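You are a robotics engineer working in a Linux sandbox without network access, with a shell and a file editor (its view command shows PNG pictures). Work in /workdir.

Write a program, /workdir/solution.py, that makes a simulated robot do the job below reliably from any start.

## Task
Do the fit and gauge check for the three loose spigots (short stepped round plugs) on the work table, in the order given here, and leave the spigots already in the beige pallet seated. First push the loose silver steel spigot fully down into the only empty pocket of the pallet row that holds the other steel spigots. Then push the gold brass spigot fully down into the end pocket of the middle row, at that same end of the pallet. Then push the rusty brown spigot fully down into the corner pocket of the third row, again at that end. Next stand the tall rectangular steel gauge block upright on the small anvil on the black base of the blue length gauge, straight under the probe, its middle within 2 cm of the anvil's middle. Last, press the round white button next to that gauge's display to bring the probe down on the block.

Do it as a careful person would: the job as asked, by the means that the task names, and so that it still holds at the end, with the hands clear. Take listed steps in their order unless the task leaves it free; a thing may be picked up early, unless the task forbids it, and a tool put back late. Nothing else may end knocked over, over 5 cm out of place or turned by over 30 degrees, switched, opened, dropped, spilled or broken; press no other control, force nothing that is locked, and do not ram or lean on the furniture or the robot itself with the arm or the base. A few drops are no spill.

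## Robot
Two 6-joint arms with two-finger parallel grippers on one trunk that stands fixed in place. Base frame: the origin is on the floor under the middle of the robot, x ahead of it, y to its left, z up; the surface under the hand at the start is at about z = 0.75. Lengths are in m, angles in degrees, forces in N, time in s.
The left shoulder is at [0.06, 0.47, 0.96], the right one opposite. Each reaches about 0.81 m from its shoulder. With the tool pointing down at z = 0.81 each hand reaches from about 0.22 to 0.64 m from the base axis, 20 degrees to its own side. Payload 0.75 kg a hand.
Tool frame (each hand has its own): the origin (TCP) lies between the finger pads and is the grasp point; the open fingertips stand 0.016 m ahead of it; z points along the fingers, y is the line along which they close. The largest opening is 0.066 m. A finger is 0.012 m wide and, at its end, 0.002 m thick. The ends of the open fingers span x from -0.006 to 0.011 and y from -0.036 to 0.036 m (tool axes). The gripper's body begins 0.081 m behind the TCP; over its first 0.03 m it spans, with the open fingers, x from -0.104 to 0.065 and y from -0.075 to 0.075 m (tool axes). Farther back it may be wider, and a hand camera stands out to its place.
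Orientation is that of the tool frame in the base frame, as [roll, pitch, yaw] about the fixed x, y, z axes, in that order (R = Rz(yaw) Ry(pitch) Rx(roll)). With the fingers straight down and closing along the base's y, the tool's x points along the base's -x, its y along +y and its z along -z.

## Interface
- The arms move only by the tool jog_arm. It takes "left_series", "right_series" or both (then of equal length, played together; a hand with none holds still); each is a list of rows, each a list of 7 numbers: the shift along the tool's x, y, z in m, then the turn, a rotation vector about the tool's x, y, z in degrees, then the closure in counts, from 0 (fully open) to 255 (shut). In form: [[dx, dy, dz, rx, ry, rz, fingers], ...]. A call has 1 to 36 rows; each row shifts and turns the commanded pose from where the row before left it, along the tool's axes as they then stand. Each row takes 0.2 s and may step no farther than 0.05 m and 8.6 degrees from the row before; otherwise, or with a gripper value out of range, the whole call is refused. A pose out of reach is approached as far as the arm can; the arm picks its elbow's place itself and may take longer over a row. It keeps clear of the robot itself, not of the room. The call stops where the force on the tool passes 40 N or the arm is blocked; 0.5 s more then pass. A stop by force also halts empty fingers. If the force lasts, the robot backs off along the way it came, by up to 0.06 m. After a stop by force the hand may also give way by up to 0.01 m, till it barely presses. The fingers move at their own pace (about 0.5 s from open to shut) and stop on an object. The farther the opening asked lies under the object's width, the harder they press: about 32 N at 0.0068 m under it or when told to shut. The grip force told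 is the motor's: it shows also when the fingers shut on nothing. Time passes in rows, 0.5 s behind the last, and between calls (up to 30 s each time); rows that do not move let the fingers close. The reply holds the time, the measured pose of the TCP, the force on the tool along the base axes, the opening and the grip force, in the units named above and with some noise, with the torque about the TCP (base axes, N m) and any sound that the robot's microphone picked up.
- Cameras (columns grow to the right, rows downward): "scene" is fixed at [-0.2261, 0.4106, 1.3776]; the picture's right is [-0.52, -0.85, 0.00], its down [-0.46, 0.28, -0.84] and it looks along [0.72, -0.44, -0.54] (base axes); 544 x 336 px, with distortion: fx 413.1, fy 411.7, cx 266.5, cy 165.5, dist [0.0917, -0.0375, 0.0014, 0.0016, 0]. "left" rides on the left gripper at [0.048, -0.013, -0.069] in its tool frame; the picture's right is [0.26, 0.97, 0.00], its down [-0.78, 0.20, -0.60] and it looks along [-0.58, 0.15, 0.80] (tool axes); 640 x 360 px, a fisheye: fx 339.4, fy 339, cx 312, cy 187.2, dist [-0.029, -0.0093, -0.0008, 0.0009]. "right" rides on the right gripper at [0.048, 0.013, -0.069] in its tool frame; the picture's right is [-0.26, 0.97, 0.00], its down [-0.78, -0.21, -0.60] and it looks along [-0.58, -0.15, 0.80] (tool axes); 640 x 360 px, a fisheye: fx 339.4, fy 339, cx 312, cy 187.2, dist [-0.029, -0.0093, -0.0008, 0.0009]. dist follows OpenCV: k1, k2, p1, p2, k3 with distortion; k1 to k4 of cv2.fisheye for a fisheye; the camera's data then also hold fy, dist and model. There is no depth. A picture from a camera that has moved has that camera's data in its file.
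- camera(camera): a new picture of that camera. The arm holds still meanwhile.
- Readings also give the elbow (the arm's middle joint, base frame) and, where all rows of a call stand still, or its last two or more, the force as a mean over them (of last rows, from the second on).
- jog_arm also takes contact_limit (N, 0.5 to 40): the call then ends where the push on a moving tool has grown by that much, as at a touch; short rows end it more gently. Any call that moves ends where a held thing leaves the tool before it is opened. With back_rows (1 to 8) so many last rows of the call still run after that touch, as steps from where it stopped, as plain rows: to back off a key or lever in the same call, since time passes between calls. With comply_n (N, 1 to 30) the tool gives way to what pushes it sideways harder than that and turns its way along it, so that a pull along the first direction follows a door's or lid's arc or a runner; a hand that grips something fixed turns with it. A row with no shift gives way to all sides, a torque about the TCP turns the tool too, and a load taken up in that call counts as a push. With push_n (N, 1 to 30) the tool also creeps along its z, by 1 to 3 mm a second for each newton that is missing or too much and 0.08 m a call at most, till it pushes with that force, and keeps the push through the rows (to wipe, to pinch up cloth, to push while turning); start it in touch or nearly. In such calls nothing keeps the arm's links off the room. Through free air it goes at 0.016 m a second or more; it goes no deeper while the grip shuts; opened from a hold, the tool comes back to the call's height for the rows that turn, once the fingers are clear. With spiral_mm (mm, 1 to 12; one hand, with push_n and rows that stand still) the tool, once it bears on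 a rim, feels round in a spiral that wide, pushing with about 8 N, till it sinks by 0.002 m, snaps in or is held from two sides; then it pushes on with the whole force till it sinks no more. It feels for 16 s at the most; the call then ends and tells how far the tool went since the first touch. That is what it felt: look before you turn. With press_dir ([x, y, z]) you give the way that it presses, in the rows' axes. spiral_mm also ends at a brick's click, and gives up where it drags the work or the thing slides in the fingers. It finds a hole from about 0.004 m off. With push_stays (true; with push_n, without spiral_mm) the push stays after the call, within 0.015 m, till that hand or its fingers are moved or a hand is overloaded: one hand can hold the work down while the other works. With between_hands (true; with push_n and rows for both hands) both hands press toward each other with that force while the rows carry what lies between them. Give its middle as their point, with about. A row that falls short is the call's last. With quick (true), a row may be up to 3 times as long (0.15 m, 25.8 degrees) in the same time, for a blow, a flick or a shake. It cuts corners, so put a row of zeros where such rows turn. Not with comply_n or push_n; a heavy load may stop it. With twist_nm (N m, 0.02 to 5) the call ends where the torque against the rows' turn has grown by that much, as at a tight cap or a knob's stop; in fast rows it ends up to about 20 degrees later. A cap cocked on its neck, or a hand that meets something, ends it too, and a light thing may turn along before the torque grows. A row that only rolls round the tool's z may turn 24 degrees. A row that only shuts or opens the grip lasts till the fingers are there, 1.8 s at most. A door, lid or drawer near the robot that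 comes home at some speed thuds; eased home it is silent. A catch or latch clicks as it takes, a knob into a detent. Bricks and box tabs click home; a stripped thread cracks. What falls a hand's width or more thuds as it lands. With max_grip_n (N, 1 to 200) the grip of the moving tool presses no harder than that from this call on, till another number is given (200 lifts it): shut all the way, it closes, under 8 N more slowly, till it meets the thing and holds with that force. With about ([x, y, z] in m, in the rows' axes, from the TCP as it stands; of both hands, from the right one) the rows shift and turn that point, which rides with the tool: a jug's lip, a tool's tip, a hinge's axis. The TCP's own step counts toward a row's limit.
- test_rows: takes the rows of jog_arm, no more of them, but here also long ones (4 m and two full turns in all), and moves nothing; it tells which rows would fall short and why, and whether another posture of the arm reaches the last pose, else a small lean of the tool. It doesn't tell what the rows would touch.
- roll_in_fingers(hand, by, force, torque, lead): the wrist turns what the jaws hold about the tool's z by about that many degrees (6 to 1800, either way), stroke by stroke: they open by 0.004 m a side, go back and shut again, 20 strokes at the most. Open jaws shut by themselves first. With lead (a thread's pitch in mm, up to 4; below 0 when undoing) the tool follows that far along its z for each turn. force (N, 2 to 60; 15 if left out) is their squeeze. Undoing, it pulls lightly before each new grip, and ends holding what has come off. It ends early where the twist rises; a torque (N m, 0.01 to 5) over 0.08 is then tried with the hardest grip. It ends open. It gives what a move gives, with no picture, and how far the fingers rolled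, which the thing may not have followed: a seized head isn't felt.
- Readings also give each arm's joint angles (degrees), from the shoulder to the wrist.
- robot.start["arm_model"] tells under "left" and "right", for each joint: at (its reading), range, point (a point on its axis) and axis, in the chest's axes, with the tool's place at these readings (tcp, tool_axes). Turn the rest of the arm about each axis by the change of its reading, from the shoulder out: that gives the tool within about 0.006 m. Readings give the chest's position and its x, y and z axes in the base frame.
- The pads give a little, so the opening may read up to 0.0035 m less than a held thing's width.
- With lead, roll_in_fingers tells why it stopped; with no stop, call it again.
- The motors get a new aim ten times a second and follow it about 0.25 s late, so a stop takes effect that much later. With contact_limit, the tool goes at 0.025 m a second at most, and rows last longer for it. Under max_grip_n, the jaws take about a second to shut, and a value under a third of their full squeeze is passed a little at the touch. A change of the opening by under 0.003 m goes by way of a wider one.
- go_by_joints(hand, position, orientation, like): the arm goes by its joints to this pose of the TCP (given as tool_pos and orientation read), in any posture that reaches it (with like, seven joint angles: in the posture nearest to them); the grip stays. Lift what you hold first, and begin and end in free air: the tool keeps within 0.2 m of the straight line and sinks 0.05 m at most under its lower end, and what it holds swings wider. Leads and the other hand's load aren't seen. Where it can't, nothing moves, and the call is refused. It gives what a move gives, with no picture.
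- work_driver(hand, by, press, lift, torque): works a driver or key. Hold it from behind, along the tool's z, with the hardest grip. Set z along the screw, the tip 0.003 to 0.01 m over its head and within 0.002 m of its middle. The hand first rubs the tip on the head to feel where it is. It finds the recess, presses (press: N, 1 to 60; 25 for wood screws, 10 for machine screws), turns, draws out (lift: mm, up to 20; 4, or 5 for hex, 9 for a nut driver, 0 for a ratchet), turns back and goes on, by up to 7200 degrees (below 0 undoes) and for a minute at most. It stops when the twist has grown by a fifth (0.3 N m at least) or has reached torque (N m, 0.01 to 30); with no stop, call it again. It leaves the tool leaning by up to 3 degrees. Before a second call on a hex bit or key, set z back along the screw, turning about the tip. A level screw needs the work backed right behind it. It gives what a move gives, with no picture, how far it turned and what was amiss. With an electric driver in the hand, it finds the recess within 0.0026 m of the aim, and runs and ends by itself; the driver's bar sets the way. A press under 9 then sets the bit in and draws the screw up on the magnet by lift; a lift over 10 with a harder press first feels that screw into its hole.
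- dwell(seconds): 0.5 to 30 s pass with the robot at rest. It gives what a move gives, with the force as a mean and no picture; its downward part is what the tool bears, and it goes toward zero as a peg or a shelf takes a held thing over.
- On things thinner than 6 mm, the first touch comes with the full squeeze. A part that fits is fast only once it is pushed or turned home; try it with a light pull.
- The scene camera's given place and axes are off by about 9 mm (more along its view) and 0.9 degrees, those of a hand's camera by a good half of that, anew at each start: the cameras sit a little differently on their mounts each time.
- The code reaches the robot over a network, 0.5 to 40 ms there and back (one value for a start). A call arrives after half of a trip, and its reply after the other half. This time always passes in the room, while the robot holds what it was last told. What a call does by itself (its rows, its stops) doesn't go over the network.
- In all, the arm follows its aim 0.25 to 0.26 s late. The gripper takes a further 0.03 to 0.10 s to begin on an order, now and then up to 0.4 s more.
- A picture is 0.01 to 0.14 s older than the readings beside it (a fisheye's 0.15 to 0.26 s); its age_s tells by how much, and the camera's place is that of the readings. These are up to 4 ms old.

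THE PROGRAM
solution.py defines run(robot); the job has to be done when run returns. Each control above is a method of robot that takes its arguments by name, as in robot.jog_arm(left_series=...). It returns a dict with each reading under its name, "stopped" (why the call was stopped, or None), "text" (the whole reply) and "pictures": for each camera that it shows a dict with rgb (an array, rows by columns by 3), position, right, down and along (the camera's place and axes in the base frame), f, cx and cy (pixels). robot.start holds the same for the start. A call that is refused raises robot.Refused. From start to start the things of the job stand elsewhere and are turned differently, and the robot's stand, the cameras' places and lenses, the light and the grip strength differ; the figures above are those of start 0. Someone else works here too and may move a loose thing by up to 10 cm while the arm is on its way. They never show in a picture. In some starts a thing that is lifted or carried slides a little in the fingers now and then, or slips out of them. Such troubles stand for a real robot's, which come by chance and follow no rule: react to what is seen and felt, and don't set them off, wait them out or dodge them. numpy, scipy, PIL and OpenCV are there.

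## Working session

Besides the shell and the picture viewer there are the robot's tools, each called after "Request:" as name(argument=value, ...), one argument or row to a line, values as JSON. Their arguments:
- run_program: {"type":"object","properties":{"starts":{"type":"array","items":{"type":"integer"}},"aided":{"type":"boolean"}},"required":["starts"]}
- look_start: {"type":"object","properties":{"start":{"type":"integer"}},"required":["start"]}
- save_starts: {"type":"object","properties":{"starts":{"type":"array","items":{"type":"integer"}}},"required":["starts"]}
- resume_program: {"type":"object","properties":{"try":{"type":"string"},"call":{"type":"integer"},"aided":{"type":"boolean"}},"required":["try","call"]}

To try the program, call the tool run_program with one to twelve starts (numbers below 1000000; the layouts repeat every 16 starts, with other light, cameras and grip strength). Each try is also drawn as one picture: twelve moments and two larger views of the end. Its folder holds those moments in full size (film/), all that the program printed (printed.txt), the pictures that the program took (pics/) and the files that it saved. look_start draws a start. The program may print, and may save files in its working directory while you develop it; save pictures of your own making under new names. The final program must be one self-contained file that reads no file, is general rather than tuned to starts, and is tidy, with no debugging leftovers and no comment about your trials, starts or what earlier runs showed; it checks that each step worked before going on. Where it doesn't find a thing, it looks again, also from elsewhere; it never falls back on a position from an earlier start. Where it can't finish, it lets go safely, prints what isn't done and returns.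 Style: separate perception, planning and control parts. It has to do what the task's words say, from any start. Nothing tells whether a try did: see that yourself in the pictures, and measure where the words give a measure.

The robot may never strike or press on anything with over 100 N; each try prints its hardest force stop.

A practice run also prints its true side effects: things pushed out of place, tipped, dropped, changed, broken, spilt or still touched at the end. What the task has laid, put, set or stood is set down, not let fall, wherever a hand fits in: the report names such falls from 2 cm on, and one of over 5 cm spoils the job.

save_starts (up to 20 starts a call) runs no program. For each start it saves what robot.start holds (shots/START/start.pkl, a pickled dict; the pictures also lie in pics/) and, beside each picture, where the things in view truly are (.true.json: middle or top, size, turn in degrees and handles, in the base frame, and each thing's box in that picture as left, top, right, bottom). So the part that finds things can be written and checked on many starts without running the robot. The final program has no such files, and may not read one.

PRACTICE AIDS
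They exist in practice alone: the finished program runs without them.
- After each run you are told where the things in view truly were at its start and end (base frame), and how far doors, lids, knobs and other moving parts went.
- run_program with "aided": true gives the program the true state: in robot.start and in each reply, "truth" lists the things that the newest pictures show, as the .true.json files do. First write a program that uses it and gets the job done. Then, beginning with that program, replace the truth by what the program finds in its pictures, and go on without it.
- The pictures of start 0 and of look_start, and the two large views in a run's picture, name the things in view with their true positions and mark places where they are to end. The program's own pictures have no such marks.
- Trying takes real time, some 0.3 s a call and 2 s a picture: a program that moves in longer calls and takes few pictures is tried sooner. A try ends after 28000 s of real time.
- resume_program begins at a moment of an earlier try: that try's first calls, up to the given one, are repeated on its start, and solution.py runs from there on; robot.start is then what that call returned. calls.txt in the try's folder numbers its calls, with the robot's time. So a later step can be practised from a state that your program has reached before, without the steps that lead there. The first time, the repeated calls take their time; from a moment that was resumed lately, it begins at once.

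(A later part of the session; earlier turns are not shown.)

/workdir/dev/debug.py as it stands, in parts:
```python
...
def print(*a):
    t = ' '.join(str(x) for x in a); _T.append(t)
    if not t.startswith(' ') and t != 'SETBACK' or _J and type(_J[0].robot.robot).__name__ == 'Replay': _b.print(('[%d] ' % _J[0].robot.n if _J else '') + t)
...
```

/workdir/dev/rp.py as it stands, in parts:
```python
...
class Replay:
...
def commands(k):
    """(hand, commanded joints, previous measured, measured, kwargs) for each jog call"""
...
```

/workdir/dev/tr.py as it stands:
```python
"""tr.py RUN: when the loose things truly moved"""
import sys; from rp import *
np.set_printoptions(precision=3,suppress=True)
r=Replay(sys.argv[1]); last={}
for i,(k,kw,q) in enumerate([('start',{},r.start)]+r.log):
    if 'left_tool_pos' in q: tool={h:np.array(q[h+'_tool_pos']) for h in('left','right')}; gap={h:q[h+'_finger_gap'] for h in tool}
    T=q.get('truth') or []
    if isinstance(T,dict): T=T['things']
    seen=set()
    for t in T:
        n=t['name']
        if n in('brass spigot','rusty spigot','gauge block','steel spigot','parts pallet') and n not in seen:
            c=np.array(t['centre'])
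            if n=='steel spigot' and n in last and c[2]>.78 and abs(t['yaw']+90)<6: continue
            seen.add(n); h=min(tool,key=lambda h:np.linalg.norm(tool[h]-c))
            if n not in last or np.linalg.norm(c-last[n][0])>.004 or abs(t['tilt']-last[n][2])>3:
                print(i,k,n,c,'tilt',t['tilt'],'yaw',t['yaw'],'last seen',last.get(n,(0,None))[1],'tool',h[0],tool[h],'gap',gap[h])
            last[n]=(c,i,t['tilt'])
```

Request:
run_program(
  starts=[35,44,46,40,47,45,33,38],
  aided=true,
)

```text
start 35: the program ran to its end; ended at 431 s after 194 calls; force stops 0; side effects: none; picture: runs/015_start35/film.png
truly, at the start (base frame, m): steel spigot middle [0.358, -0.215, 0.765], turned 106.0 degrees; fifth front pallet pocket top [0.285, -0.116, 0.767], turned -90.0 degrees; brass spigot middle [0.253, -0.295, 0.765], turned 121.0 degrees; fifth middle pallet pocket top [0.353, -0.116, 0.767], turned -90.0 degrees; rusty spigot middle [0.329, -0.354, 0.765], turned 152.0 degrees; fifth back pallet pocket top [0.447, -0.116, 0.767], turned -90.0 degrees; gauge block middle [0.389, -0.336, 0.775], turned -1.0 degrees; gauge anvil top [0.65, -0.285, 0.785], turned -90.0 degrees; white measure button middle [0.556, -0.32, 0.776], slid to -0.0 (shut 0.0, open 0.004); steel spigot middle [0.285, 0.028, 0.783], turned -90.0 degrees; steel spigot middle [0.285, -0.044, 0.783], turned -90.0 degrees; steel spigot middle [0.285, 0.1, 0.783], turned -90.0 degrees; parts pallet middle [0.385, 0.028, 0.765], turned -90.0 degrees; steel spigot middle [0.285, 0.172, 0.783], turned -90.0 degrees; green wheel button middle [0.565, -0.445, 0.814], slid to -0.0 (shut 0.0, open 0.004); gauge probe middle [0.65, -0.285, 0.975], slid to 0.0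 (shut 0.0, open 0.11)
truly, at the end (base frame, m): steel spigot middle [0.285, -0.116, 0.783], turned 103.0 degrees; fifth front pallet pocket top [0.285, -0.116, 0.767], turned -90.0 degrees; brass spigot middle [0.355, -0.114, 0.783], turned 128.0 degrees; fifth middle pallet pocket top [0.353, -0.116, 0.767], turned -90.0 degrees; rusty spigot middle [0.449, -0.115, 0.783], turned 159.0 degrees; fifth back pallet pocket top [0.447, -0.116, 0.767], turned -90.0 degrees; gauge block middle [0.648, -0.284, 0.81], turned -13.0 degrees; gauge anvil top [0.65, -0.285, 0.785], turned -90.0 degrees; white measure button middle [0.556, -0.32, 0.776], slid to -0.0 (shut 0.0, open 0.004); green wheel button middle [0.565, -0.445, 0.814], slid to -0.0 (shut 0.0, open 0.004); red stop button middle [0.565, -0.5, 0.814], slid to -0.0 (shut 0.0, open 0.004); blue cycle button middle [0.565, -0.555, 0.814], slid to -0.0 (shut 0.0, open 0.004); steel spigot middle [0.285, 0.172, 0.783], turned -90.0 degrees; hatch switch middle [0.565, -0.625, 0.822], turned to 0.0 degrees (shut 0.0, open 90.0)
truly, parts that move: white measure button slides from 0 (shut) to 4 (open) mm: -0 at the start, -0 to 3.6 on the way, -0 at the end; green wheel button slides from 0 (shut) to 4 (open) mm: -0 at the start, -0 to -0 on the way, -0 at the end; gauge probe slides from 0 (shut) to 110 (open) mm: 0 at the start, 0 to 42.2 on the way, 0 at the end; red stop button slides from 0 (shut) to 4 (open) mm: -0 at the start, -0 to -0 on the way, -0 at the end; blue cycle button slides from 0 (shut) to 4 (open) mm: -0 at the start, -0 to -0 on the way, -0 at the end; third table drawer slides from 0 (shut) to 340 (open) mm: 0 at the start, 0 to 0 on the way, 0 at the end; yellow reset button slides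 from 0 (shut) to 4 (open) mm: -0 at the start, -0 to -0 on the way, -0 at the end; second table drawer slides from 0 (shut) to 340 (open) mm: 0 at the start, 0 to 0 on the way, 0 at the end
[81] Setback: the brass spigot has moved.
[96] Setback: the brass spigot isn't in the fingers.
[132] Setback: the rusty spigot has moved.
[193] The job is done.
[194] calls 194 cpu 47 wall 676

start 44: the program ran to its end; ended at 430 s after 200 calls; force stops 0; side effects: none; picture: runs/015_start44/film.png
truly, at the start (base frame, m): steel spigot middle [0.403, -0.332, 0.765], turned 104.0 degrees; fifth front pallet pocket top [0.276, -0.167, 0.767], turned -91.0 degrees; brass spigot middle [0.297, -0.266, 0.765], turned -180.0 degrees; fifth middle pallet pocket top [0.344, -0.168, 0.767], turned -91.0 degrees; rusty spigot middle [0.287, -0.353, 0.765], turned 75.0 degrees; fifth back pallet pocket top [0.438, -0.171, 0.767], turned -91.0 degrees; gauge block middle [0.481, -0.368, 0.775], turned 31.0 degrees; gauge anvil top [0.65, -0.285, 0.785], turned -90.0 degrees; white measure button middle [0.556, -0.32, 0.776], slid to -0.0 (shut 0.0, open 0.004); steel spigot middle [0.28, -0.023, 0.783], turned -91.0 degrees; steel spigot middle [0.281, 0.049, 0.783], turned -91.0 degrees; steel spigot middle [0.275, -0.095, 0.783], turned -89.0 degrees; parts pallet middle [0.38, -0.025, 0.765], turned -91.0 degrees; steel spigot middle [0.282, 0.122, 0.783], turned -92.0 degrees; second table drawer middle [0.37, 0.073, 0.63], slid to 0.0 (shut 0.0, open 0.34); aluminium bearing housing middle [0.61, 0.085, 0.775], turned -72.0 degrees
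truly, at the end (base frame, m): steel spigot middle [0.277, -0.165, 0.783], turned 138.0 degrees; fifth front pallet pocket top [0.276, -0.167, 0.767], turned -91.0 degrees; brass spigot middle [0.345, -0.167, 0.783], turned 178.0 degrees; fifth middle pallet pocket top [0.344, -0.168, 0.767], turned -91.0 degrees; rusty spigot middle [0.438, -0.17, 0.783], turned 74.0 degrees; fifth back pallet pocket top [0.438, -0.171, 0.767], turned -91.0 degrees; gauge block middle [0.648, -0.286, 0.81], turned 78.0 degrees; gauge anvil top [0.65, -0.285, 0.785], turned -90.0 degrees; white measure button middle [0.556, -0.32, 0.776], slid to -0.0 (shut 0.0, open 0.004); green wheel button middle [0.565, -0.445, 0.814], slid to -0.0 (shut 0.0, open 0.004); red stop button middle [0.565, -0.5, 0.814], slid to -0.0 (shut 0.0, open 0.004); blue cycle button middle [0.565, -0.555, 0.814], slid to -0.0 (shut 0.0, open 0.004); hatch switch middle [0.565, -0.625, 0.822], turned to 0.0 degrees (shut 0.0, open 90.0); gauge probe middle [0.65, -0.285, 0.975], slid to 0.0 (shut 0.0, open 0.11)
truly, parts that move: white measure button slides from 0 (shut) to 4 (open) mm: -0 at the start, -0 to 3.8 on the way, -0 at the end; second table drawer slides from 0 (shut) to 340 (open) mm: 0 at the start, 0 to 0 on the way, 0 at the end; green wheel button slides from 0 (shut) to 4 (open) mm: -0 at the start, -0 to -0 on the way, -0 at the end; gauge probe slides from 0 (shut) to 110 (open) mm: 0 at the start, 0 to 0 on the way, 0 at the end; red stop button slides from 0 (shut) to 4 (open) mm: -0 at the start, -0 to -0 on the way, -0 at the end; blue cycle button slides from 0 (shut) to 4 (open) mm: -0 at the start, -0 to -0 on the way, -0 at the end; hatch switch turns from 0 (shut) to 90 (open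) degrees: 0 at the start, 0 to 0 on the way, 0 at the end; yellow reset button slides from 0 (shut) to 4 (open) mm: -0 at the start, -0 to -0 on the way, -0 at the end
[42] Setback: the right arm stopped (stopped in row 7 (right hand): the held thing left the tool; the commanded pose is now the measured one).
[59] Setback: the steel spigot isn't in the fingers.
[199] The job is done.
[200] calls 200 cpu 63 wall 689

start 46: the program ran to its end; ended at 380 s after 191 calls; force stops 0; side effects: none; picture: runs/015_start46/film.png
truly, at the start (base frame, m): steel spigot middle [0.395, -0.271, 0.765], turned 1.0 degrees; fifth front pallet pocket top [0.424, -0.05, 0.767], turned -135.0 degrees; brass spigot middle [0.326, -0.134, 0.765], turned 94.0 degrees; fifth middle pallet pocket top [0.472, -0.098, 0.767], turned -135.0 degrees; rusty spigot middle [0.303, -0.215, 0.765], turned -95.0 degrees; fifth back pallet pocket top [0.538, -0.165, 0.767], turned -135.0 degrees; gauge block middle [0.31, -0.308, 0.775], turned 95.0 degrees; gauge anvil top [0.435, -0.555, 0.785], turned -135.0 degrees; white measure button middle [0.344, -0.513, 0.776], slid to -0.0 (shut 0.0, open 0.004); gauge probe middle [0.435, -0.555, 0.975], slid to 0.0 (shut 0.0, open 0.11); steel spigot middle [0.474, 0.001, 0.783], turned -135.0 degrees; green wheel button middle [0.262, -0.608, 0.814], slid to -0.0 (shut 0.0, open 0.004); steel spigot middle [0.525, 0.052, 0.783], turned -135.0 degrees; red stop button middle [0.223, -0.647, 0.814], slid to -0.0 (shut 0.0, open 0.004); steel spigot middle [0.576, 0.103, 0.783], turned -135.0 degrees; blue cycle button middle [0.184, -0.686, 0.814], slid to -0.0 (shut 0.0, open 0.004)
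truly, at the end (base frame, m): steel spigot middle [0.426, -0.048, 0.783], turned 3.0 degrees; fifth front pallet pocket top [0.424, -0.05, 0.767], turned -135.0 degrees; brass spigot middle [0.472, -0.098, 0.783], turned 103.0 degrees; fifth middle pallet pocket top [0.472, -0.098, 0.767], turned -135.0 degrees; rusty spigot middle [0.541, -0.163, 0.783], turned -119.0 degrees; fifth back pallet pocket top [0.538, -0.165, 0.767], turned -135.0 degrees; gauge block middle [0.435, -0.553, 0.81], turned 122.0 degrees; gauge anvil top [0.435, -0.555, 0.785], turned -135.0 degrees; white measure button middle [0.344, -0.513, 0.776], slid to -0.0 (shut 0.0, open 0.004); gauge probe middle [0.435, -0.555, 0.975], slid to 0.0 (shut 0.0, open 0.11); green wheel button middle [0.262, -0.608, 0.814], slid to -0.0 (shut 0.0, open 0.004); red stop button middle [0.223, -0.647, 0.814], slid to -0.0 (shut 0.0, open 0.004); blue cycle button middle [0.184, -0.686, 0.814], slid to -0.0 (shut 0.0, open 0.004); yellow reset button middle [0.226, -0.728, 0.814], slid to -0.0 (shut 0.0, open 0.004); hatch switch middle [0.134, -0.735, 0.822], turned to 0.0 degrees (shut 0.0, open 90.0); main switch middle [0.203, -0.804, 0.821], turned to 90.0 degrees (shut 0.0, open 90.0)
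truly, parts that move: white measure button slides from 0 (shut) to 4 (open) mm: -0 at the start, -0 to 4 on the way, -0 at the end; gauge probe slides from 0 (shut) to 110 (open) mm: 0 at the start, 0 to 55.9 on the way, 0 at the end; green wheel button slides from 0 (shut) to 4 (open) mm: -0 at the start, -0 to -0 on the way, -0 at the end; red stop button slides from 0 (shut) to 4 (open) mm: -0 at the start, -0 to -0 on the way, -0 at the end; blue cycle button slides from 0 (shut) to 4 (open) mm: -0 at the start, -0 to -0 on the way, -0 at the end; yellow reset button slides from 0 (shut) to 4 (open) mm: -0 at the start, -0 to -0 on the way, -0 at the end; hatch switch turns from 0 (shut) to 90 (open) degrees: 0 at the start, 0 to 0 on the way, 0 at the end; main switch turns from 0 (shut) to 90 (open) degrees: 90 at the start, 90 to 90 on the way, 90 at the end
[82] Setback: the brass spigot isn't in the fingers.
[97] Setback: the right arm stopped (stopped in row 15 (right hand): the held thing left the tool; the commanded pose is now the measured one).
[190] The job is done.
[191] calls 191 cpu 49 wall 631

start 40: the program ran to its end; ended at 363 s after 169 calls; force stops 0; side effects: none; picture: runs/015_start40/film.png
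truly, at the start (base frame, m): steel spigot middle [0.418, -0.129, 0.765], turned -130.0 degrees; fifth front pallet pocket top [0.332, -0.01, 0.767], turned -90.0 degrees; brass spigot middle [0.333, -0.099, 0.765], turned -83.0 degrees; fifth middle pallet pocket top [0.4, -0.011, 0.767], turned -90.0 degrees; rusty spigot middle [0.328, -0.206, 0.765], turned 161.0 degrees; fifth back pallet pocket top [0.494, -0.012, 0.767], turned -90.0 degrees; gauge block middle [0.449, -0.206, 0.775], turned -37.0 degrees; gauge anvil top [0.7, -0.135, 0.785], turned -90.0 degrees; white measure button middle [0.606, -0.17, 0.776], slid to -0.0 (shut 0.0, open 0.004); steel spigot middle [0.333, 0.061, 0.783], turned -90.0 degrees; steel spigot middle [0.334, 0.133, 0.783], turned -90.0 degrees; steel spigot middle [0.334, 0.205, 0.783], turned -90.0 degrees; parts pallet middle [0.433, 0.133, 0.765], turned -90.0 degrees; green wheel button middle [0.615, -0.295, 0.814], slid to -0.0 (shut 0.0, open 0.004); red stop button middle [0.615, -0.35, 0.814], slid to -0.0 (shut 0.0, open 0.004); steel spigot middle [0.335, 0.276, 0.783], turned -90.0 degrees
truly, at the end (base frame, m): steel spigot middle [0.331, -0.012, 0.783], turned -137.0 degrees; fifth front pallet pocket top [0.332, -0.01, 0.767], turned -90.0 degrees; brass spigot middle [0.401, -0.01, 0.783], turned -90.0 degrees; fifth middle pallet pocket top [0.4, -0.011, 0.767], turned -90.0 degrees; rusty spigot middle [0.497, -0.011, 0.783], turned -164.0 degrees; fifth back pallet pocket top [0.494, -0.012, 0.767], turned -90.0 degrees; gauge block middle [0.696, -0.134, 0.81], turned 15.0 degrees; gauge anvil top [0.7, -0.135, 0.785], turned -90.0 degrees; white measure button middle [0.606, -0.17, 0.776],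 slid to -0.0 (shut 0.0, open 0.004); steel spigot middle [0.335, 0.276, 0.783], turned -90.0 degrees; steel spigot middle [0.334, 0.205, 0.783], turned -90.0 degrees; hatch switch middle [0.615, -0.475, 0.822], turned to 0.0 degrees (shut 0.0, open 90.0)
truly, parts that move: white measure button slides from 0 (shut) to 4 (open) mm: -0 at the start, -0 to 3.6 on the way, -0 at the end; green wheel button slides from 0 (shut) to 4 (open) mm: -0 at the start, -0 to -0 on the way, -0 at the end; red stop button slides from 0 (shut) to 4 (open) mm: -0 at the start, -0 to -0 on the way, -0 at the end; blue cycle button slides from 0 (shut) to 4 (open) mm: -0 at the start, -0 to -0 on the way, -0 at the end; hatch switch turns from 0 (shut) to 90 (open) degrees: 0 at the start, 0 to 0 on the way, 0 at the end; third table drawer slides from 0 (shut) to 340 (open) mm: 0 at the start, 0 to 0 on the way, 0 at the end; yellow reset button slides from 0 (shut) to 4 (open) mm: -0 at the start, -0 to -0 on the way, -0 at the end; second table drawer slides from 0 (shut) to 340 (open) mm: 0 at the start, 0 to 0 on the way, 0 at the end
[49] Setback: the right arm stopped (stopped in row 10 (right hand): the held thing left the tool; the commanded pose is now the measured one).
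[168] The job is done.
[169] calls 169 cpu 50 wall 595

start 47: the program ran to its end; ended at 528 s after 234 calls; force stops 0; side effects: none; picture: runs/015_start47/film.png
truly, at the start (base frame, m): steel spigot middle [0.442, -0.06, 0.765], turned -166.0 degrees; fifth front pallet pocket top [0.335, 0.1, 0.767], turned -90.0 degrees; brass spigot middle [0.391, 0.011, 0.765], turned 3.0 degrees; fifth middle pallet pocket top [0.403, 0.1, 0.767], turned -90.0 degrees; rusty spigot middle [0.402, -0.153, 0.765], turned -176.0 degrees; fifth back pallet pocket top [0.497, 0.1, 0.767], turned -90.0 degrees; gauge block middle [0.466, -0.169, 0.775], turned -13.0 degrees; gauge anvil top [0.7, -0.185, 0.785], turned -90.0 degrees; white measure button middle [0.606, -0.22, 0.776], slid to -0.0 (shut 0.0, open 0.004); steel spigot middle [0.335, 0.172, 0.783], turned -90.0 degrees; gauge probe middle [0.7, -0.185, 0.975], slid to 0.0 (shut 0.0, open 0.11); steel spigot middle [0.335, 0.244, 0.783], turned -90.0 degrees; green wheel button middle [0.615, -0.345, 0.814], slid to -0.0 (shut 0.0, open 0.004); red stop button middle [0.615, -0.4, 0.814], slid to -0.0 (shut 0.0, open 0.004); steel spigot middle [0.335, 0.316, 0.783], turned -90.0 degrees; parts pallet middle [0.435, 0.244, 0.765], turned -90.0 degrees
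truly, at the end (base frame, m): steel spigot middle [0.337, 0.103, 0.783], turned -161.0 degrees; fifth front pallet pocket top [0.335, 0.1, 0.767], turned -90.0 degrees; brass spigot middle [0.406, 0.098, 0.783], turned 17.0 degrees; fifth middle pallet pocket top [0.403, 0.1, 0.767], turned -90.0 degrees; rusty spigot middle [0.5, 0.097, 0.783], turned -152.0 degrees; fifth back pallet pocket top [0.497, 0.1, 0.767], turned -90.0 degrees; gauge block middle [0.698, -0.187, 0.81], turned 4.0 degrees; gauge anvil top [0.7, -0.185, 0.785], turned -90.0 degrees; white measure button middle [0.606, -0.22, 0.776], slid to -0.0 (shut 0.0, open 0.004); steel spigot middle [0.335, 0.244, 0.783], turned -90.0 degrees; steel spigot middle [0.335, 0.172, 0.783], turned -90.0 degrees; parts pallet middle [0.435, 0.244, 0.765], turned -90.0 degrees; hatch switch middle [0.615, -0.525, 0.822], turned to 0.0 degrees (shut 0.0, open 90.0); blue cycle button middle [0.615, -0.455, 0.814], slid to -0.0 (shut 0.0, open 0.004)
truly, parts that move: white measure button slides from 0 (shut) to 4 (open) mm: -0 at the start, -0 to 4 on the way, -0 at the end; gauge probe slides from 0 (shut) to 110 (open) mm: 0 at the start, 0 to 52.4 on the way, 0 at the end; green wheel button slides from 0 (shut) to 4 (open) mm: -0 at the start, -0 to -0 on the way, -0 at the end; red stop button slides from 0 (shut) to 4 (open) mm: -0 at the start, -0 to -0 on the way, -0 at the end; third table drawer slides from 0 (shut) to 340 (open) mm: 0 at the start, 0 to 0 on the way, 0 at the end; second table drawer slides from 0 (shut) to 340 (open) mm: 0 at the start, 0 to 0 on the way, 0 at the end; first table drawer slides from 0 (shut) to 340 (open) mm: 0 at the start, 0 to 0 on the way, 0 at the end;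 blue cycle button slides from 0 (shut) to 4 (open) mm: -0 at the start, -0 to -0 on the way, -0 at the end
[123] Setback: the right arm stopped (stopped in row 7 (right hand): the held thing left the tool; the commanded pose is now the measured one).
[232] The job is done.
[234] calls 234 cpu 64 wall 806

start 45: the program ran to its end; ended at 340 s after 151 calls; force stops 0; side effects: none; picture: runs/015_start45/film.png
truly, at the start (base frame, m): steel spigot middle [0.411, -0.141, 0.765], turned 18.0 degrees; fifth front pallet pocket top [0.335, 0.014, 0.767], turned -90.0 degrees; brass spigot middle [0.34, -0.087, 0.765], turned 163.0 degrees; fifth middle pallet pocket top [0.403, 0.014, 0.767], turned -90.0 degrees; rusty spigot middle [0.386, -0.279, 0.765], turned 7.0 degrees; fifth back pallet pocket top [0.497, 0.014, 0.767], turned -90.0 degrees; gauge block middle [0.441, -0.342, 0.775], turned 162.0 degrees; gauge anvil top [0.7, -0.335, 0.785], turned -90.0 degrees; white measure button middle [0.606, -0.37, 0.776], slid to -0.0 (shut 0.0, open 0.004); steel spigot middle [0.335, 0.086, 0.783], turned -90.0 degrees; steel spigot middle [0.335, 0.158, 0.783], turned -90.0 degrees; steel spigot middle [0.335, 0.23, 0.783], turned -90.0 degrees; parts pallet middle [0.435, 0.158, 0.765], turned -90.0 degrees; gauge probe middle [0.7, -0.335, 0.975], slid to 0.0 (shut 0.0, open 0.11); steel spigot middle [0.335, 0.302, 0.783], turned -90.0 degrees; green wheel button middle [0.615, -0.495, 0.814], slid to -0.0 (shut 0.0, open 0.004)
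truly, at the end (base frame, m): steel spigot middle [0.338, 0.017, 0.783], turned 22.0 degrees; fifth front pallet pocket top [0.335, 0.014, 0.767], turned -90.0 degrees; brass spigot middle [0.404, 0.016, 0.783], turned 172.0 degrees; fifth middle pallet pocket top [0.403, 0.014, 0.767], turned -90.0 degrees; rusty spigot middle [0.5, 0.016, 0.783], turned 59.0 degrees; fifth back pallet pocket top [0.497, 0.014, 0.767], turned -90.0 degrees; gauge block middle [0.7, -0.336, 0.81], turned 162.0 degrees; gauge anvil top [0.7, -0.335, 0.785], turned -90.0 degrees; white measure button middle [0.606, -0.37, 0.776], slid to -0.0 (shut 0.0, open 0.004); steel spigot middle [0.335, 0.23, 0.783], turned -90.0 degrees
truly, parts that move: white measure button slides from 0 (shut) to 4 (open) mm: -0 at the start, -0 to 4 on the way, -0 at the end; gauge probe slides from 0 (shut) to 110 (open) mm: 0 at the start, 0 to 51.1 on the way, 0 at the end; green wheel button slides from 0 (shut) to 4 (open) mm: -0 at the start, -0 to -0 on the way, -0 at the end; red stop button slides from 0 (shut) to 4 (open) mm: -0 at the start, -0 to -0 on the way, -0 at the end; first table drawer slides from 0 (shut) to 340 (open) mm: 0 at the start, 0 to 0 on the way, 0 at the end; second table drawer slides from 0 (shut) to 340 (open) mm: 0 at the start, 0 to 0 on the way, 0 at the end; blue cycle button slides from 0 (shut) to 4 (open) mm: -0 at the start, -0 to -0 on the way, -0 at the end; hatch switch turns from 0 (shut) to 90 (open) degrees: 0 at the start, 0 to 0 on the way, 0 at the end
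[150] The job is done.
[151] calls 151 cpu 39 wall 560

start 33: the program ran to its end; ended at 610 s after 258 calls; force stops 1, the hardest at 40 N; side effects: none; picture: runs/015_start33/film.png
truly, at the start (base frame, m): steel spigot middle [0.41, -0.165, 0.765], turned 154.0 degrees; fifth front pallet pocket top [0.285, -0.005, 0.767], turned -90.0 degrees; brass spigot middle [0.27, -0.147, 0.765], turned -161.0 degrees; fifth middle pallet pocket top [0.353, -0.005, 0.767], turned -90.0 degrees; rusty spigot middle [0.342, -0.22, 0.765], turned -98.0 degrees; fifth back pallet pocket top [0.447, -0.005, 0.767], turned -90.0 degrees; gauge block middle [0.482, -0.256, 0.775], turned -163.0 degrees; gauge anvil top [0.65, -0.285, 0.785], turned -90.0 degrees; white measure button middle [0.556, -0.32, 0.776], slid to -0.0 (shut 0.0, open 0.004); steel spigot middle [0.285, 0.067, 0.783], turned -90.0 degrees; steel spigot middle [0.285, 0.139, 0.783], turned -90.0 degrees; parts pallet middle [0.385, 0.139, 0.765], turned -90.0 degrees; steel spigot middle [0.285, 0.211, 0.783], turned -90.0 degrees; gauge probe middle [0.65, -0.285, 0.975], slid to 0.0 (shut 0.0, open 0.11); green wheel button middle [0.565, -0.445, 0.814], slid to -0.0 (shut 0.0, open 0.004); steel spigot middle [0.285, 0.283, 0.783], turned -90.0 degrees
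truly, at the end (base frame, m): steel spigot middle [0.286, -0.004, 0.783], turned 152.0 degrees; fifth front pallet pocket top [0.284, -0.005, 0.767], turned -90.0 degrees; brass spigot middle [0.351, -0.005, 0.783], turned -160.0 degrees; fifth middle pallet pocket top [0.352, -0.005, 0.767], turned -90.0 degrees; rusty spigot middle [0.449, -0.003, 0.783], turned -122.0 degrees; fifth back pallet pocket top [0.446, -0.005, 0.767], turned -90.0 degrees; gauge block middle [0.649, -0.285, 0.81], turned -103.0 degrees; gauge anvil top [0.65, -0.285, 0.785], turned -90.0 degrees; white measure button middle [0.556, -0.32, 0.776], slid to -0.0 (shut 0.0, open 0.004); steel spigot middle [0.285, 0.283, 0.783], turned -90.0 degrees; steel spigot middle [0.285, 0.211, 0.783], turned -90.0 degrees; green wheel button middle [0.565, -0.445, 0.814], slid to -0.0 (shut 0.0, open 0.004); red stop button middle [0.565, -0.5, 0.814], slid to -0.0 (shut 0.0, open 0.004); blue cycle button middle [0.565, -0.555, 0.814], slid to -0.0 (shut 0.0, open 0.004); hatch switch middle [0.565, -0.625, 0.822], turned to 0.0 degrees (shut 0.0, open 90.0); gauge probe middle [0.65, -0.285, 0.975], slid to 0.0 (shut 0.0, open 0.11)
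truly, parts that move: white measure button slides from 0 (shut) to 4 (open) mm: -0 at the start, -0 to 3.3 on the way, -0 at the end; gauge probe slides from 0 (shut) to 110 (open) mm: 0 at the start, 0 to 0 on the way, 0 at the end; green wheel button slides from 0 (shut) to 4 (open) mm: -0 at the start, -0 to -0 on the way, -0 at the end; red stop button slides from 0 (shut) to 4 (open) mm: -0 at the start, -0 to -0 on the way, -0 at the end; blue cycle button slides from 0 (shut) to 4 (open) mm: -0 at the start, -0 to -0 on the way, -0 at the end; yellow reset button slides from 0 (shut) to 4 (open) mm: -0 at the start, -0 to -0 on the way, -0 at the end; second table drawer slides from 0 (shut) to 340 (open) mm: 0 at the start, 0 to 0 on the way, 0 at the end; first table drawer slides from 0 (shut) to 340 (open) mm: 0 at the start, 0 to 0 on the way, 0 at the end
[130] Setback: the right arm stopped (stopped in row 4 (right hand): the force on the tool passed its limit at 40 N (the readings are from after the stop); the commanded pose is now the measured one).
[257] The job is done.
[258] calls 258 cpu 79 wall 923

start 38: the program ran to its end; ended at 410 s after 192 calls; force stops 0; side effects: none; picture: runs/015_start38/film.png
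truly, at the start (base frame, m): steel spigot middle [0.477, -0.063, 0.765], turned -87.0 degrees; fifth front pallet pocket top [0.335, 0.071, 0.767], turned -90.0 degrees; brass spigot middle [0.387, -0.093, 0.765], turned 9.0 degrees; fifth middle pallet pocket top [0.403, 0.071, 0.767], turned -90.0 degrees; rusty spigot middle [0.318, -0.126, 0.765], turned -173.0 degrees; fifth back pallet pocket top [0.497, 0.071, 0.767], turned -90.0 degrees; gauge block middle [0.445, -0.249, 0.775], turned -116.0 degrees; gauge anvil top [0.7, -0.185, 0.785], turned -90.0 degrees; white measure button middle [0.606, -0.22, 0.776], slid to -0.0 (shut 0.0, open 0.004); steel spigot middle [0.335, 0.143, 0.783], turned -90.0 degrees; steel spigot middle [0.335, 0.215, 0.783], turned -90.0 degrees; steel spigot middle [0.335, 0.287, 0.783], turned -90.0 degrees; parts pallet middle [0.435, 0.215, 0.765], turned -90.0 degrees; gauge probe middle [0.7, -0.185, 0.975], slid to 0.0 (shut 0.0, open 0.11); green wheel button middle [0.615, -0.345, 0.814], slid to -0.0 (shut 0.0, open 0.004); steel spigot middle [0.335, 0.359, 0.783], turned -90.0 degrees
truly, at the end (base frame, m): steel spigot middle [0.335, 0.072, 0.783], turned -80.0 degrees; fifth front pallet pocket top [0.335, 0.071, 0.767], turned -90.0 degrees; brass spigot middle [0.405, 0.072, 0.783], turned 48.0 degrees; fifth middle pallet pocket top [0.403, 0.071, 0.767], turned -90.0 degrees; rusty spigot middle [0.495, 0.068, 0.783], turned -159.0 degrees; fifth back pallet pocket top [0.497, 0.071, 0.767], turned -90.0 degrees; gauge block middle [0.695, -0.186, 0.81], turned -86.0 degrees; gauge anvil top [0.7, -0.185, 0.785], turned -90.0 degrees; white measure button middle [0.606, -0.22, 0.776], slid to -0.0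 (shut 0.0, open 0.004); steel spigot middle [0.335, 0.359, 0.783], turned -90.0 degrees; steel spigot middle [0.335, 0.287, 0.783], turned -90.0 degrees; steel spigot middle [0.335, 0.215, 0.783], turned -90.0 degrees; hatch switch middle [0.615, -0.525, 0.822], turned to 0.0 degrees (shut 0.0, open 90.0); blue cycle button middle [0.615, -0.455, 0.814], slid to -0.0 (shut 0.0, open 0.004); red stop button middle [0.615, -0.4, 0.814], slid to -0.0 (shut 0.0, open 0.004)
truly, parts that move: white measure button slides from 0 (shut) to 4 (open) mm: -0 at the start, -0 to 3.9 on the way, -0 at the end; gauge probe slides from 0 (shut) to 110 (open) mm: 0 at the start, 0 to 47.1 on the way, 0 at the end; green wheel button slides from 0 (shut) to 4 (open) mm: -0 at the start, -0 to -0 on the way, -0 at the end; red stop button slides from 0 (shut) to 4 (open) mm: -0 at the start, -0 to -0 on the way, -0 at the end; blue cycle button slides from 0 (shut) to 4 (open) mm: -0 at the start, -0 to -0 on the way, -0 at the end; second table drawer slides from 0 (shut) to 340 (open) mm: 0 at the start, 0 to 0 on the way, 0 at the end; first table drawer slides from 0 (shut) to 340 (open) mm: 0 at the start, 0 to 0 on the way, 0 at the end; third table drawer slides from 0 (shut) to 340 (open) mm: 0 at the start, 0 to 0 on the way, 0 at the end
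[149] Setback: the gauge block has moved.
[191] The job is done.
[192] calls 192 cpu 46 wall 670
```

```bash
cd /workdir && for s in 44 33 35; do echo == $s; tail -22 runs/015_start$s/trace.txt | grep -v 'right\]' | cut -c1-150 | sed 's/np.float64//g; s/array//g; s/err \[.*\] mm/mm/; s/head \[[-0-9 ]*\]//' | tr -s ' ' | tail -11; tail -12 runs/015_start$s/calls.txt | cut -c1-60 | tr '\n' ';'; done; echo; sed -n '/\[120\|\[121\|\[122/,/\[140/p' runs/015_start33/trace.txt | cut -c1-170 | sed 's/np.float64//g; s/array//g' | tr -s ' ' | head -24; cd dev; python - <<'E'
from rp import *
ims=[]
for s in (44,33,35):
    r=Replay(f'015_start{s}'); k=sorted(r.files)[-1]; ims.append(cv2.imread(r.files[k])[0:260,120:520])
    for i,(n,kw,q) in list(enumerate(r.log))[-12:]:
        T=q.get('truth') or []; T=T['things'] if isinstance(T,dict) else T
        print(i+1,n[:3],q.get('clock'),q.get('heard',''),[(t['name'][:9],t['centre'][2]) for t in T if 'probe' in t['name'] or 'measure' in t['name']],end='; ')
    print()
cv2.imwrite('../v/m.png',np.hstack(ims))
E
```

```text
== 44
 [190] drive r n=1 mm [-0.2 0.5 -2.2] F [-0.8, -0.8, -8.1]
 [192] drive r n=2 mm [0.2 1. 1.9] F [-13.3, -4.0, 3.0]
 [193] drive r n=5 mm [ 0.2 0.2 -1.3] F [-16.2, -3.7, 5.6]
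 [194] sound heard click
 bear_down (3.0, [-11.2, -2.7, 5.8], ([ 0.5522, -0.3242, 0.7779]))
 [195] drive r n=7 mm [1.9 1.1 0.3] F [18.0, 4.5, -4.3]
 [198] drive r n=33 mm [-0.7 1.5 1.9] F [-14.0, -6.3, -0.5]
 shows_length True
The job is done.
 [200] drive r n=24 mm [-0. 0.3 -3.2] F [10.4, 1.4, 6.2]
calls 200 cpu 63 wall 689
189 404.4 s jog_arm;190 405.7 s jog_arm;191 405.7 s camera;192 407.4 s jog_arm;193 409.3 s jog_arm;194 410.9 s jog_arm;195 413.4 s jog_arm;196 415.0 s jog_arm;197 422.9 s jog_arm;198 424.2 s jog_arm;199 424.2 s camera;200 430.4 s jog_arm;== 33
 [249] drive r n=2 mm [-0.9 1.8 0.3] F [-18.8, -3.6, 1.7]
 [250] drive r n=1 mm [-0.9 1.4 0.3] F [3.5, 0.1, -5.8]
 [251] drive r n=6 mm [-1.3 -0.6 -2.1] F [-9.9, -3.3, 6.0]
 [252] sound heard click
 bear_down (3.0, [-14.2, -4.2, 4.6], ([ 0.5631, -0.3239, 0.7784]))
 [253] drive r n=7 mm [0.5 0.2 0.2] F [18.0, 5.1, -4.4]
 [256] drive r n=33 mm [3.8 1.1 1.3] F [-15.2, -6.0, 1.2]
 shows_length True
The job is done.
 [258] drive r n=24 mm [ 0.3 0.3 -1.6] F [9.4, 0.3, 6.5]
calls 258 cpu 79 wall 923
247 583.1 s jog_arm;248 583.1 s camera;249 584.7 s jog_arm;250 586.0 s jog_arm;251 588.4 s jog_arm;252 589.9 s jog_arm;253 592.5 s jog_arm;254 594.5 s jog_arm;255 602.4 s jog_arm;256 603.7 s jog_arm;257 603.8 s camera;258 609.8 s jog_arm;== 35
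 [184] drive r n=4 mm [2.2 0.1 4.9] F [-6.4, -2.2, 3.6]
 [185] drive r n=1 mm [ 1.1 0.7 -1.2] F [0.6, 2.7, -10.0]
 [187] drive r n=2 mm [ 1.1 -0.4 1.7] F [-12.2, -3.5, 3.9]
 [188] sound heard click
 [188] drive r n=5 mm [-0. -0.3 -1. ] F [-13.5, -2.9, 5.9]
 [189] drive r n=7 mm [-0.8 0.2 -0.3] F [20.2, 5.3, -4.5]
 [192] drive r n=33 mm [1.6 0.1 1.5] F [-16.1, -7.9, 0.2]
 shows_length True
The job is done.
 [194] drive r n=24 mm [ 2.5 -1.5 -1.3] F [11.0, -0.8, 6.2]
calls 194 cpu 47 wall 676
183 403.1 s camera;184 405.1 s jog_arm;185 406.4 s jog_arm;186 406.4 s camera;187 408.1 s jog_arm;188 410.1 s jog_arm;189 412.6 s jog_arm;190 415.5 s jog_arm;191 423.4 s jog_arm;192 424.7 s jog_arm;193 424.7 s camera;194 430.8 s jog_arm;
 [120 right]
 fit_held ('0.62 0.64', ([ 0. , 0.1, 0.1, 0.6, -0. , -0. ]))
 held_foot (([ 0.6, 1.2, 23.1]), (2.5))
 [121] drive r n=1 head [-1 1 -1 1 1 -1] err [-0.01 0.07 -0.29 0.15 0.21 0.1 ] mm [0.2 0.8 0.8] F [-17.5, -18.9, -1.3]
 [122] drive r n=3 head [ 0 1 -1 0 0 0] err [-0. 0.29 -0.32 -0.01 0.23 -0.01] mm [ 0.1 0.2 -1.4] F [-5.3, -7.0, 2.8]
 [123 right]
 fit_held ('0.56 0.65', ([-0. , 0.2, -0. , -0.1, 0.8, 0. ]))
 held_foot (([-0.1, 0.1, 21.7]), (1.4))
 [124] drive r n=3 head [ 0 1 -1 0 0 0] err [-0.05 0.02 -0.16 0.13 -0.19 -0.08] mm [1.1 1. 1. ] F [-11.9, -15.1, 0.7]
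 [125] drive r n=8 head [ 0 1 -1 0 0 0] err [-0.02 0.22 -0.21 -0.49 -0.16 0.27] mm [ 1.8 -0.3 -1.1] F [-16.7, -16.7, 2.0]
 bear_down (8.0, [-13.1, -13.8, 15.9], ([ 0.4549, -0.0045, 0.7796]))
 [127 right]
 fit_held ('0.71 0.65', ([-0.2, -0.9, 0.3, -1.2, -1. , -0. ]))
 held_foot (([-0.5, 1.7, 1.4]), (0.9))
 lower (np.True_, (([-0.5, 1.7, 1.4]), (0.9)))
 [128] drive r n=1 head [0 0 0 0 0 0] err [-0.01 0.04 -0.07 0.04 0.15 0.07] mm [-0.2 -0.1 -0.1] F [10.9, 13.9, -0.9]
Setback: the right arm stopped (stopped in row 4 (right hand): the force on the tool passed its limit at 40 N (the readings are from after the stop); the commanded pose i
SETBACK
 [131 right]
 [134] drive r n=7 head [-1 -1 1 0 0 0] err [ 0.04 0.26 1.19 0.14 0.26 -0.06] mm [ -5.7 -4.8 -10.1] F [15.8, 18.3, -4.3]
 [137] drive r n=4 head [-1 -1 1 1 1 1] err [ 0.18 -0.73 1.35 0.07 -0.87 -0.3 ] mm [-3.1 -0.9 -0.2] F [14.2, 16.0, -3.2]
 [138 right]
 note_parts {}
 locate_fallen None
189 jog 404.4  [('white mea', 0.776)]; 190 jog 405.7  [('white mea', 0.776)]; 191 cam None  [('white mea', 0.776)]; 192 jog 407.4  [('white mea', 0.776)]; 193 jog 409.3  [('white mea', 0.774)]; 194 jog 410.9 click [('white mea', 0.772)]; 195 jog 413.4  [('white mea', 0.776)]; 196 jog 415.0  [('white mea', 0.776)]; 197 jog 422.9  [('white mea', 0.776)]; 198 jog 424.2  [('white mea', 0.776)]; 199 cam None  [('white mea', 0.776)]; 200 jog 430.4  [('white mea', 0.776)]; 
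247 jog 583.1  [('white mea', 0.776)]; 248 cam None  [('white mea', 0.776)]; 249 jog 584.7  [('white mea', 0.776)]; 250 jog 586.0  [('white mea', 0.776)]; 251 jog 588.4  [('white mea', 0.774)]; 252 jog 589.9 click [('white mea', 0.773)]; 253 jog 592.5  [('white mea', 0.776)]; 254 jog 594.5  [('white mea', 0.776)]; 255 jog 602.4  [('white mea', 0.776)]; 256 jog 603.7  [('white mea', 0.776)]; 257 cam None  [('white mea', 0.776)]; 258 jog 609.8  [('white mea', 0.776)]; 
183 cam None  [('white mea', 0.776), ('gauge pro', 0.975)]; 184 jog 405.1  [('white mea', 0.776), ('gauge pro', 0.975)]; 185 jog 406.4  [('white mea', 0.776), ('gauge pro', 0.975)]; 186 cam None  [('white mea', 0.776), ('gauge pro', 0.975)]; 187 jog 408.1  [('white mea', 0.776), ('gauge pro', 0.975)]; 188 jog 410.1 click [('white mea', 0.772), ('gauge pro', 0.933)]; 189 jog 412.6  [('white mea', 0.776), ('gauge pro', 0.975)]; 190 jog 415.5  [('white mea', 0.776), ('gauge pro', 0.975)]; 191 jog 423.4  [('white mea', 0.776), ('gauge pro', 0.975)]; 192 jog 424.7  [('white mea', 0.776), ('gauge pro', 0.975)]; 193 cam None  [('white mea', 0.776), ('gauge pro', 0.975)]; 194 jog 430.8  [('white mea', 0.776)]; 
```

View /workdir/v/m.png

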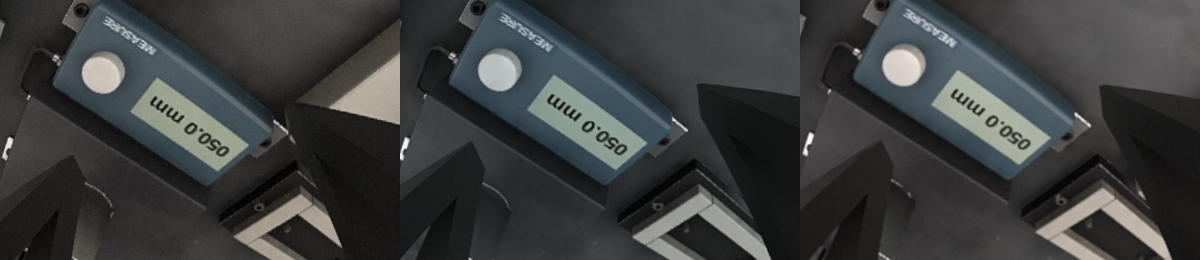

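```bash
cd /workdir/dev && python - <<'E'
from rp import *
import lib as L
np.set_printoptions(precision=1,suppress=True,linewidth=200)
for c in commands('015_start33'):
    if c['i'] in (128,129,130,132,133,134):
        print(c['i'],'before',c['before']/L.DEG,'after',c['after']/L.DEG,c['r']['right_ft_force'],len(c['path']))
        if c['i']==130: print((c['path'][:9,:3]-c['before'][:3])/L.DEG)
E
grep -n -B3 -A22 "^.*\[9[0-6] right" ../runs/015_start35/trace.txt | grep -v note_parts | cut -c1-130 | sed 's/np.float64//g; s/array//g; s/err \[.*\] mm/mm/; s/head \[[-0-9 ]*\]//' | tr -s ' ' | head -22; for s in 35 44 46; do python tr.py 015_start$s | grep -v '^0' | grep -v 'gap 0.029' | cut -c1-110; done
```

```text
128 before [ 48.2  50.7  62.4   7.7  49.8 -18.8] after [ 48.2  50.7  62.5   7.6  49.7 -18.9] [10.9, 13.9, -0.9] 5
129 before [ 48.2  50.7  62.5   7.6  49.7 -18.9] after [ 48.   50.7  62.4   7.5  49.7 -18.7] [10.4, 9.6, 3.3] 4
130 before [ 48.   50.7  62.4   7.5  49.7 -18.7] after [ 47.9  49.7  63.2   7.6  49.7 -18.7] [-15.2, -17.4, 2.5] 11
[[  0.1  -1.1  -1. ]
 [ -0.2  -2.5  -0.5]
 [ -0.2  -3.8   0.6]
 [ -0.3  -5.    1.6]
 [ -0.3  -6.2   2.6]
 [ -0.4  -7.4   3.6]
 [ -0.4  -8.6   4.6]
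 [ -0.5  -9.8   5.6]
 [ -0.5 -10.9   6.5]]
132 before [ 47.9  49.7  63.2   7.6  49.7 -18.7] after [ 48.   47.   64.6   7.5  49.2 -18.7] [11.6, 13.2, -0.6] 37
133 before [ 48.   47.   64.6   7.5  49.2 -18.7] after [ 47.8  43.8  67.1   7.6  49.  -18.7] [4.0, 5.8, -1.5] 37
134 before [ 47.8  43.8  67.1   7.6  49.  -18.7] after [ 47.5  41.   68.9   7.5  49.4 -18.7] [15.8, 18.3, -4.3] 12
100- inspect [-0.5 -0.2 0.7]
101- [89] drive r n=3 mm [-1.6 -0.4 -0.2] F [-8.5, -6.2, 7.0
102- [90] drive r n=1 mm [-1.1 0.1 -0.7] F [9.2, 8.2, -10.0
103: [91 right]
104- inspect [-0.6 -0.1 -0.2]
105- [92] drive r n=1 mm [-1.7 -0.8 -0.6] F [-7.5, -9.0, 5.4]
106- [93] drive r n=1 mm [-0.1 0.2 0.3] F [2.4, 0.3, 4.3]
107- [95] drive r n=4 mm [-1.6 -1.2 -1.2] F [8.9, 8.2, -7.9]
108-Setback: the brass spigot isn't in the fingers.
109-SETBACK
110- [97 right]
111- [98] drive r n=7 mm [0.9 0.5 2. ] F [11.2, 8.7, -4.5]
112- [100] drive r n=5 mm [ 0.2 -0. -0.5] F [1.1, -0.6, -11
113- [101 right]
115- choose_grasp ('brass spigot', 'right', 0.43, True)
116- [103] drive r n=5 mm [-0.7 0.6 0.7] F [-10.4, -7.5, 3
117- [104 right]
119- inspect [0.5 0.4 0.4]
120- [105] drive r n=7 mm [0.2 0.5 0.1] F [2.5, 1.4, 7.4]
121- [106 right]
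122- inspect [0.1 0.3 1.1]
123- [107] drive r n=3 mm [ 0.2 -1.8 -0.1] F [-8.1, -6.8, 5.
58 jog_arm steel spigot [ 0.405 -0.319  0.765] tilt 0 yaw 107.0 last seen 57 tool r [ 0.407 -0.328  0.814] gap
145 jog_arm gauge block [ 0.483 -0.368  0.805] tilt 3 yaw 31.0 last seen 144 tool r [ 0.483 -0.37   0.823] gap
147 jog_arm gauge block [ 0.413 -0.37   0.805] tilt 1 yaw 46.0 last seen 146 tool r [ 0.414 -0.371  0.823] gap
149 jog_arm gauge block [ 0.416 -0.37   0.784] tilt 2 yaw 46.0 last seen 148 tool r [ 0.417 -0.37   0.802] gap
151 jog_arm gauge block [ 0.417 -0.369  0.78 ] tilt 2 yaw 46.0 last seen 150 tool r [ 0.418 -0.369  0.798] gap
169 jog_arm gauge block [ 0.417 -0.369  0.805] tilt 4 yaw 48.0 last seen 168 tool r [ 0.395 -0.369  0.808] gap
171 jog_arm gauge block [ 0.648 -0.287  0.825] tilt 1 yaw 77.0 last seen 170 tool r [ 0.63  -0.291  0.831] gap
176 jog_arm gauge block [ 0.646 -0.284  0.816] tilt 1 yaw 78.0 last seen 175 tool r [ 0.627 -0.288  0.821] gap
177 jog_arm gauge block [ 0.645 -0.287  0.811] tilt 1 yaw 77.0 last seen 176 tool r [ 0.627 -0.291  0.817] gap
2 jog_arm parts pallet [ 0.596 -0.019  0.765] tilt 0 yaw -135.0 last seen None tool l [0.306 0.005 1.012] gap 
81 jog_arm brass spigot [ 0.327 -0.141  0.765] tilt 0 yaw 73.0 last seen 80 tool r [ 0.325 -0.131  0.81 ] gap 
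97 jog_arm brass spigot [ 0.384 -0.121  0.765] tilt 0 yaw 107.0 last seen 96 tool r [ 0.442 -0.105  0.813] gap
```

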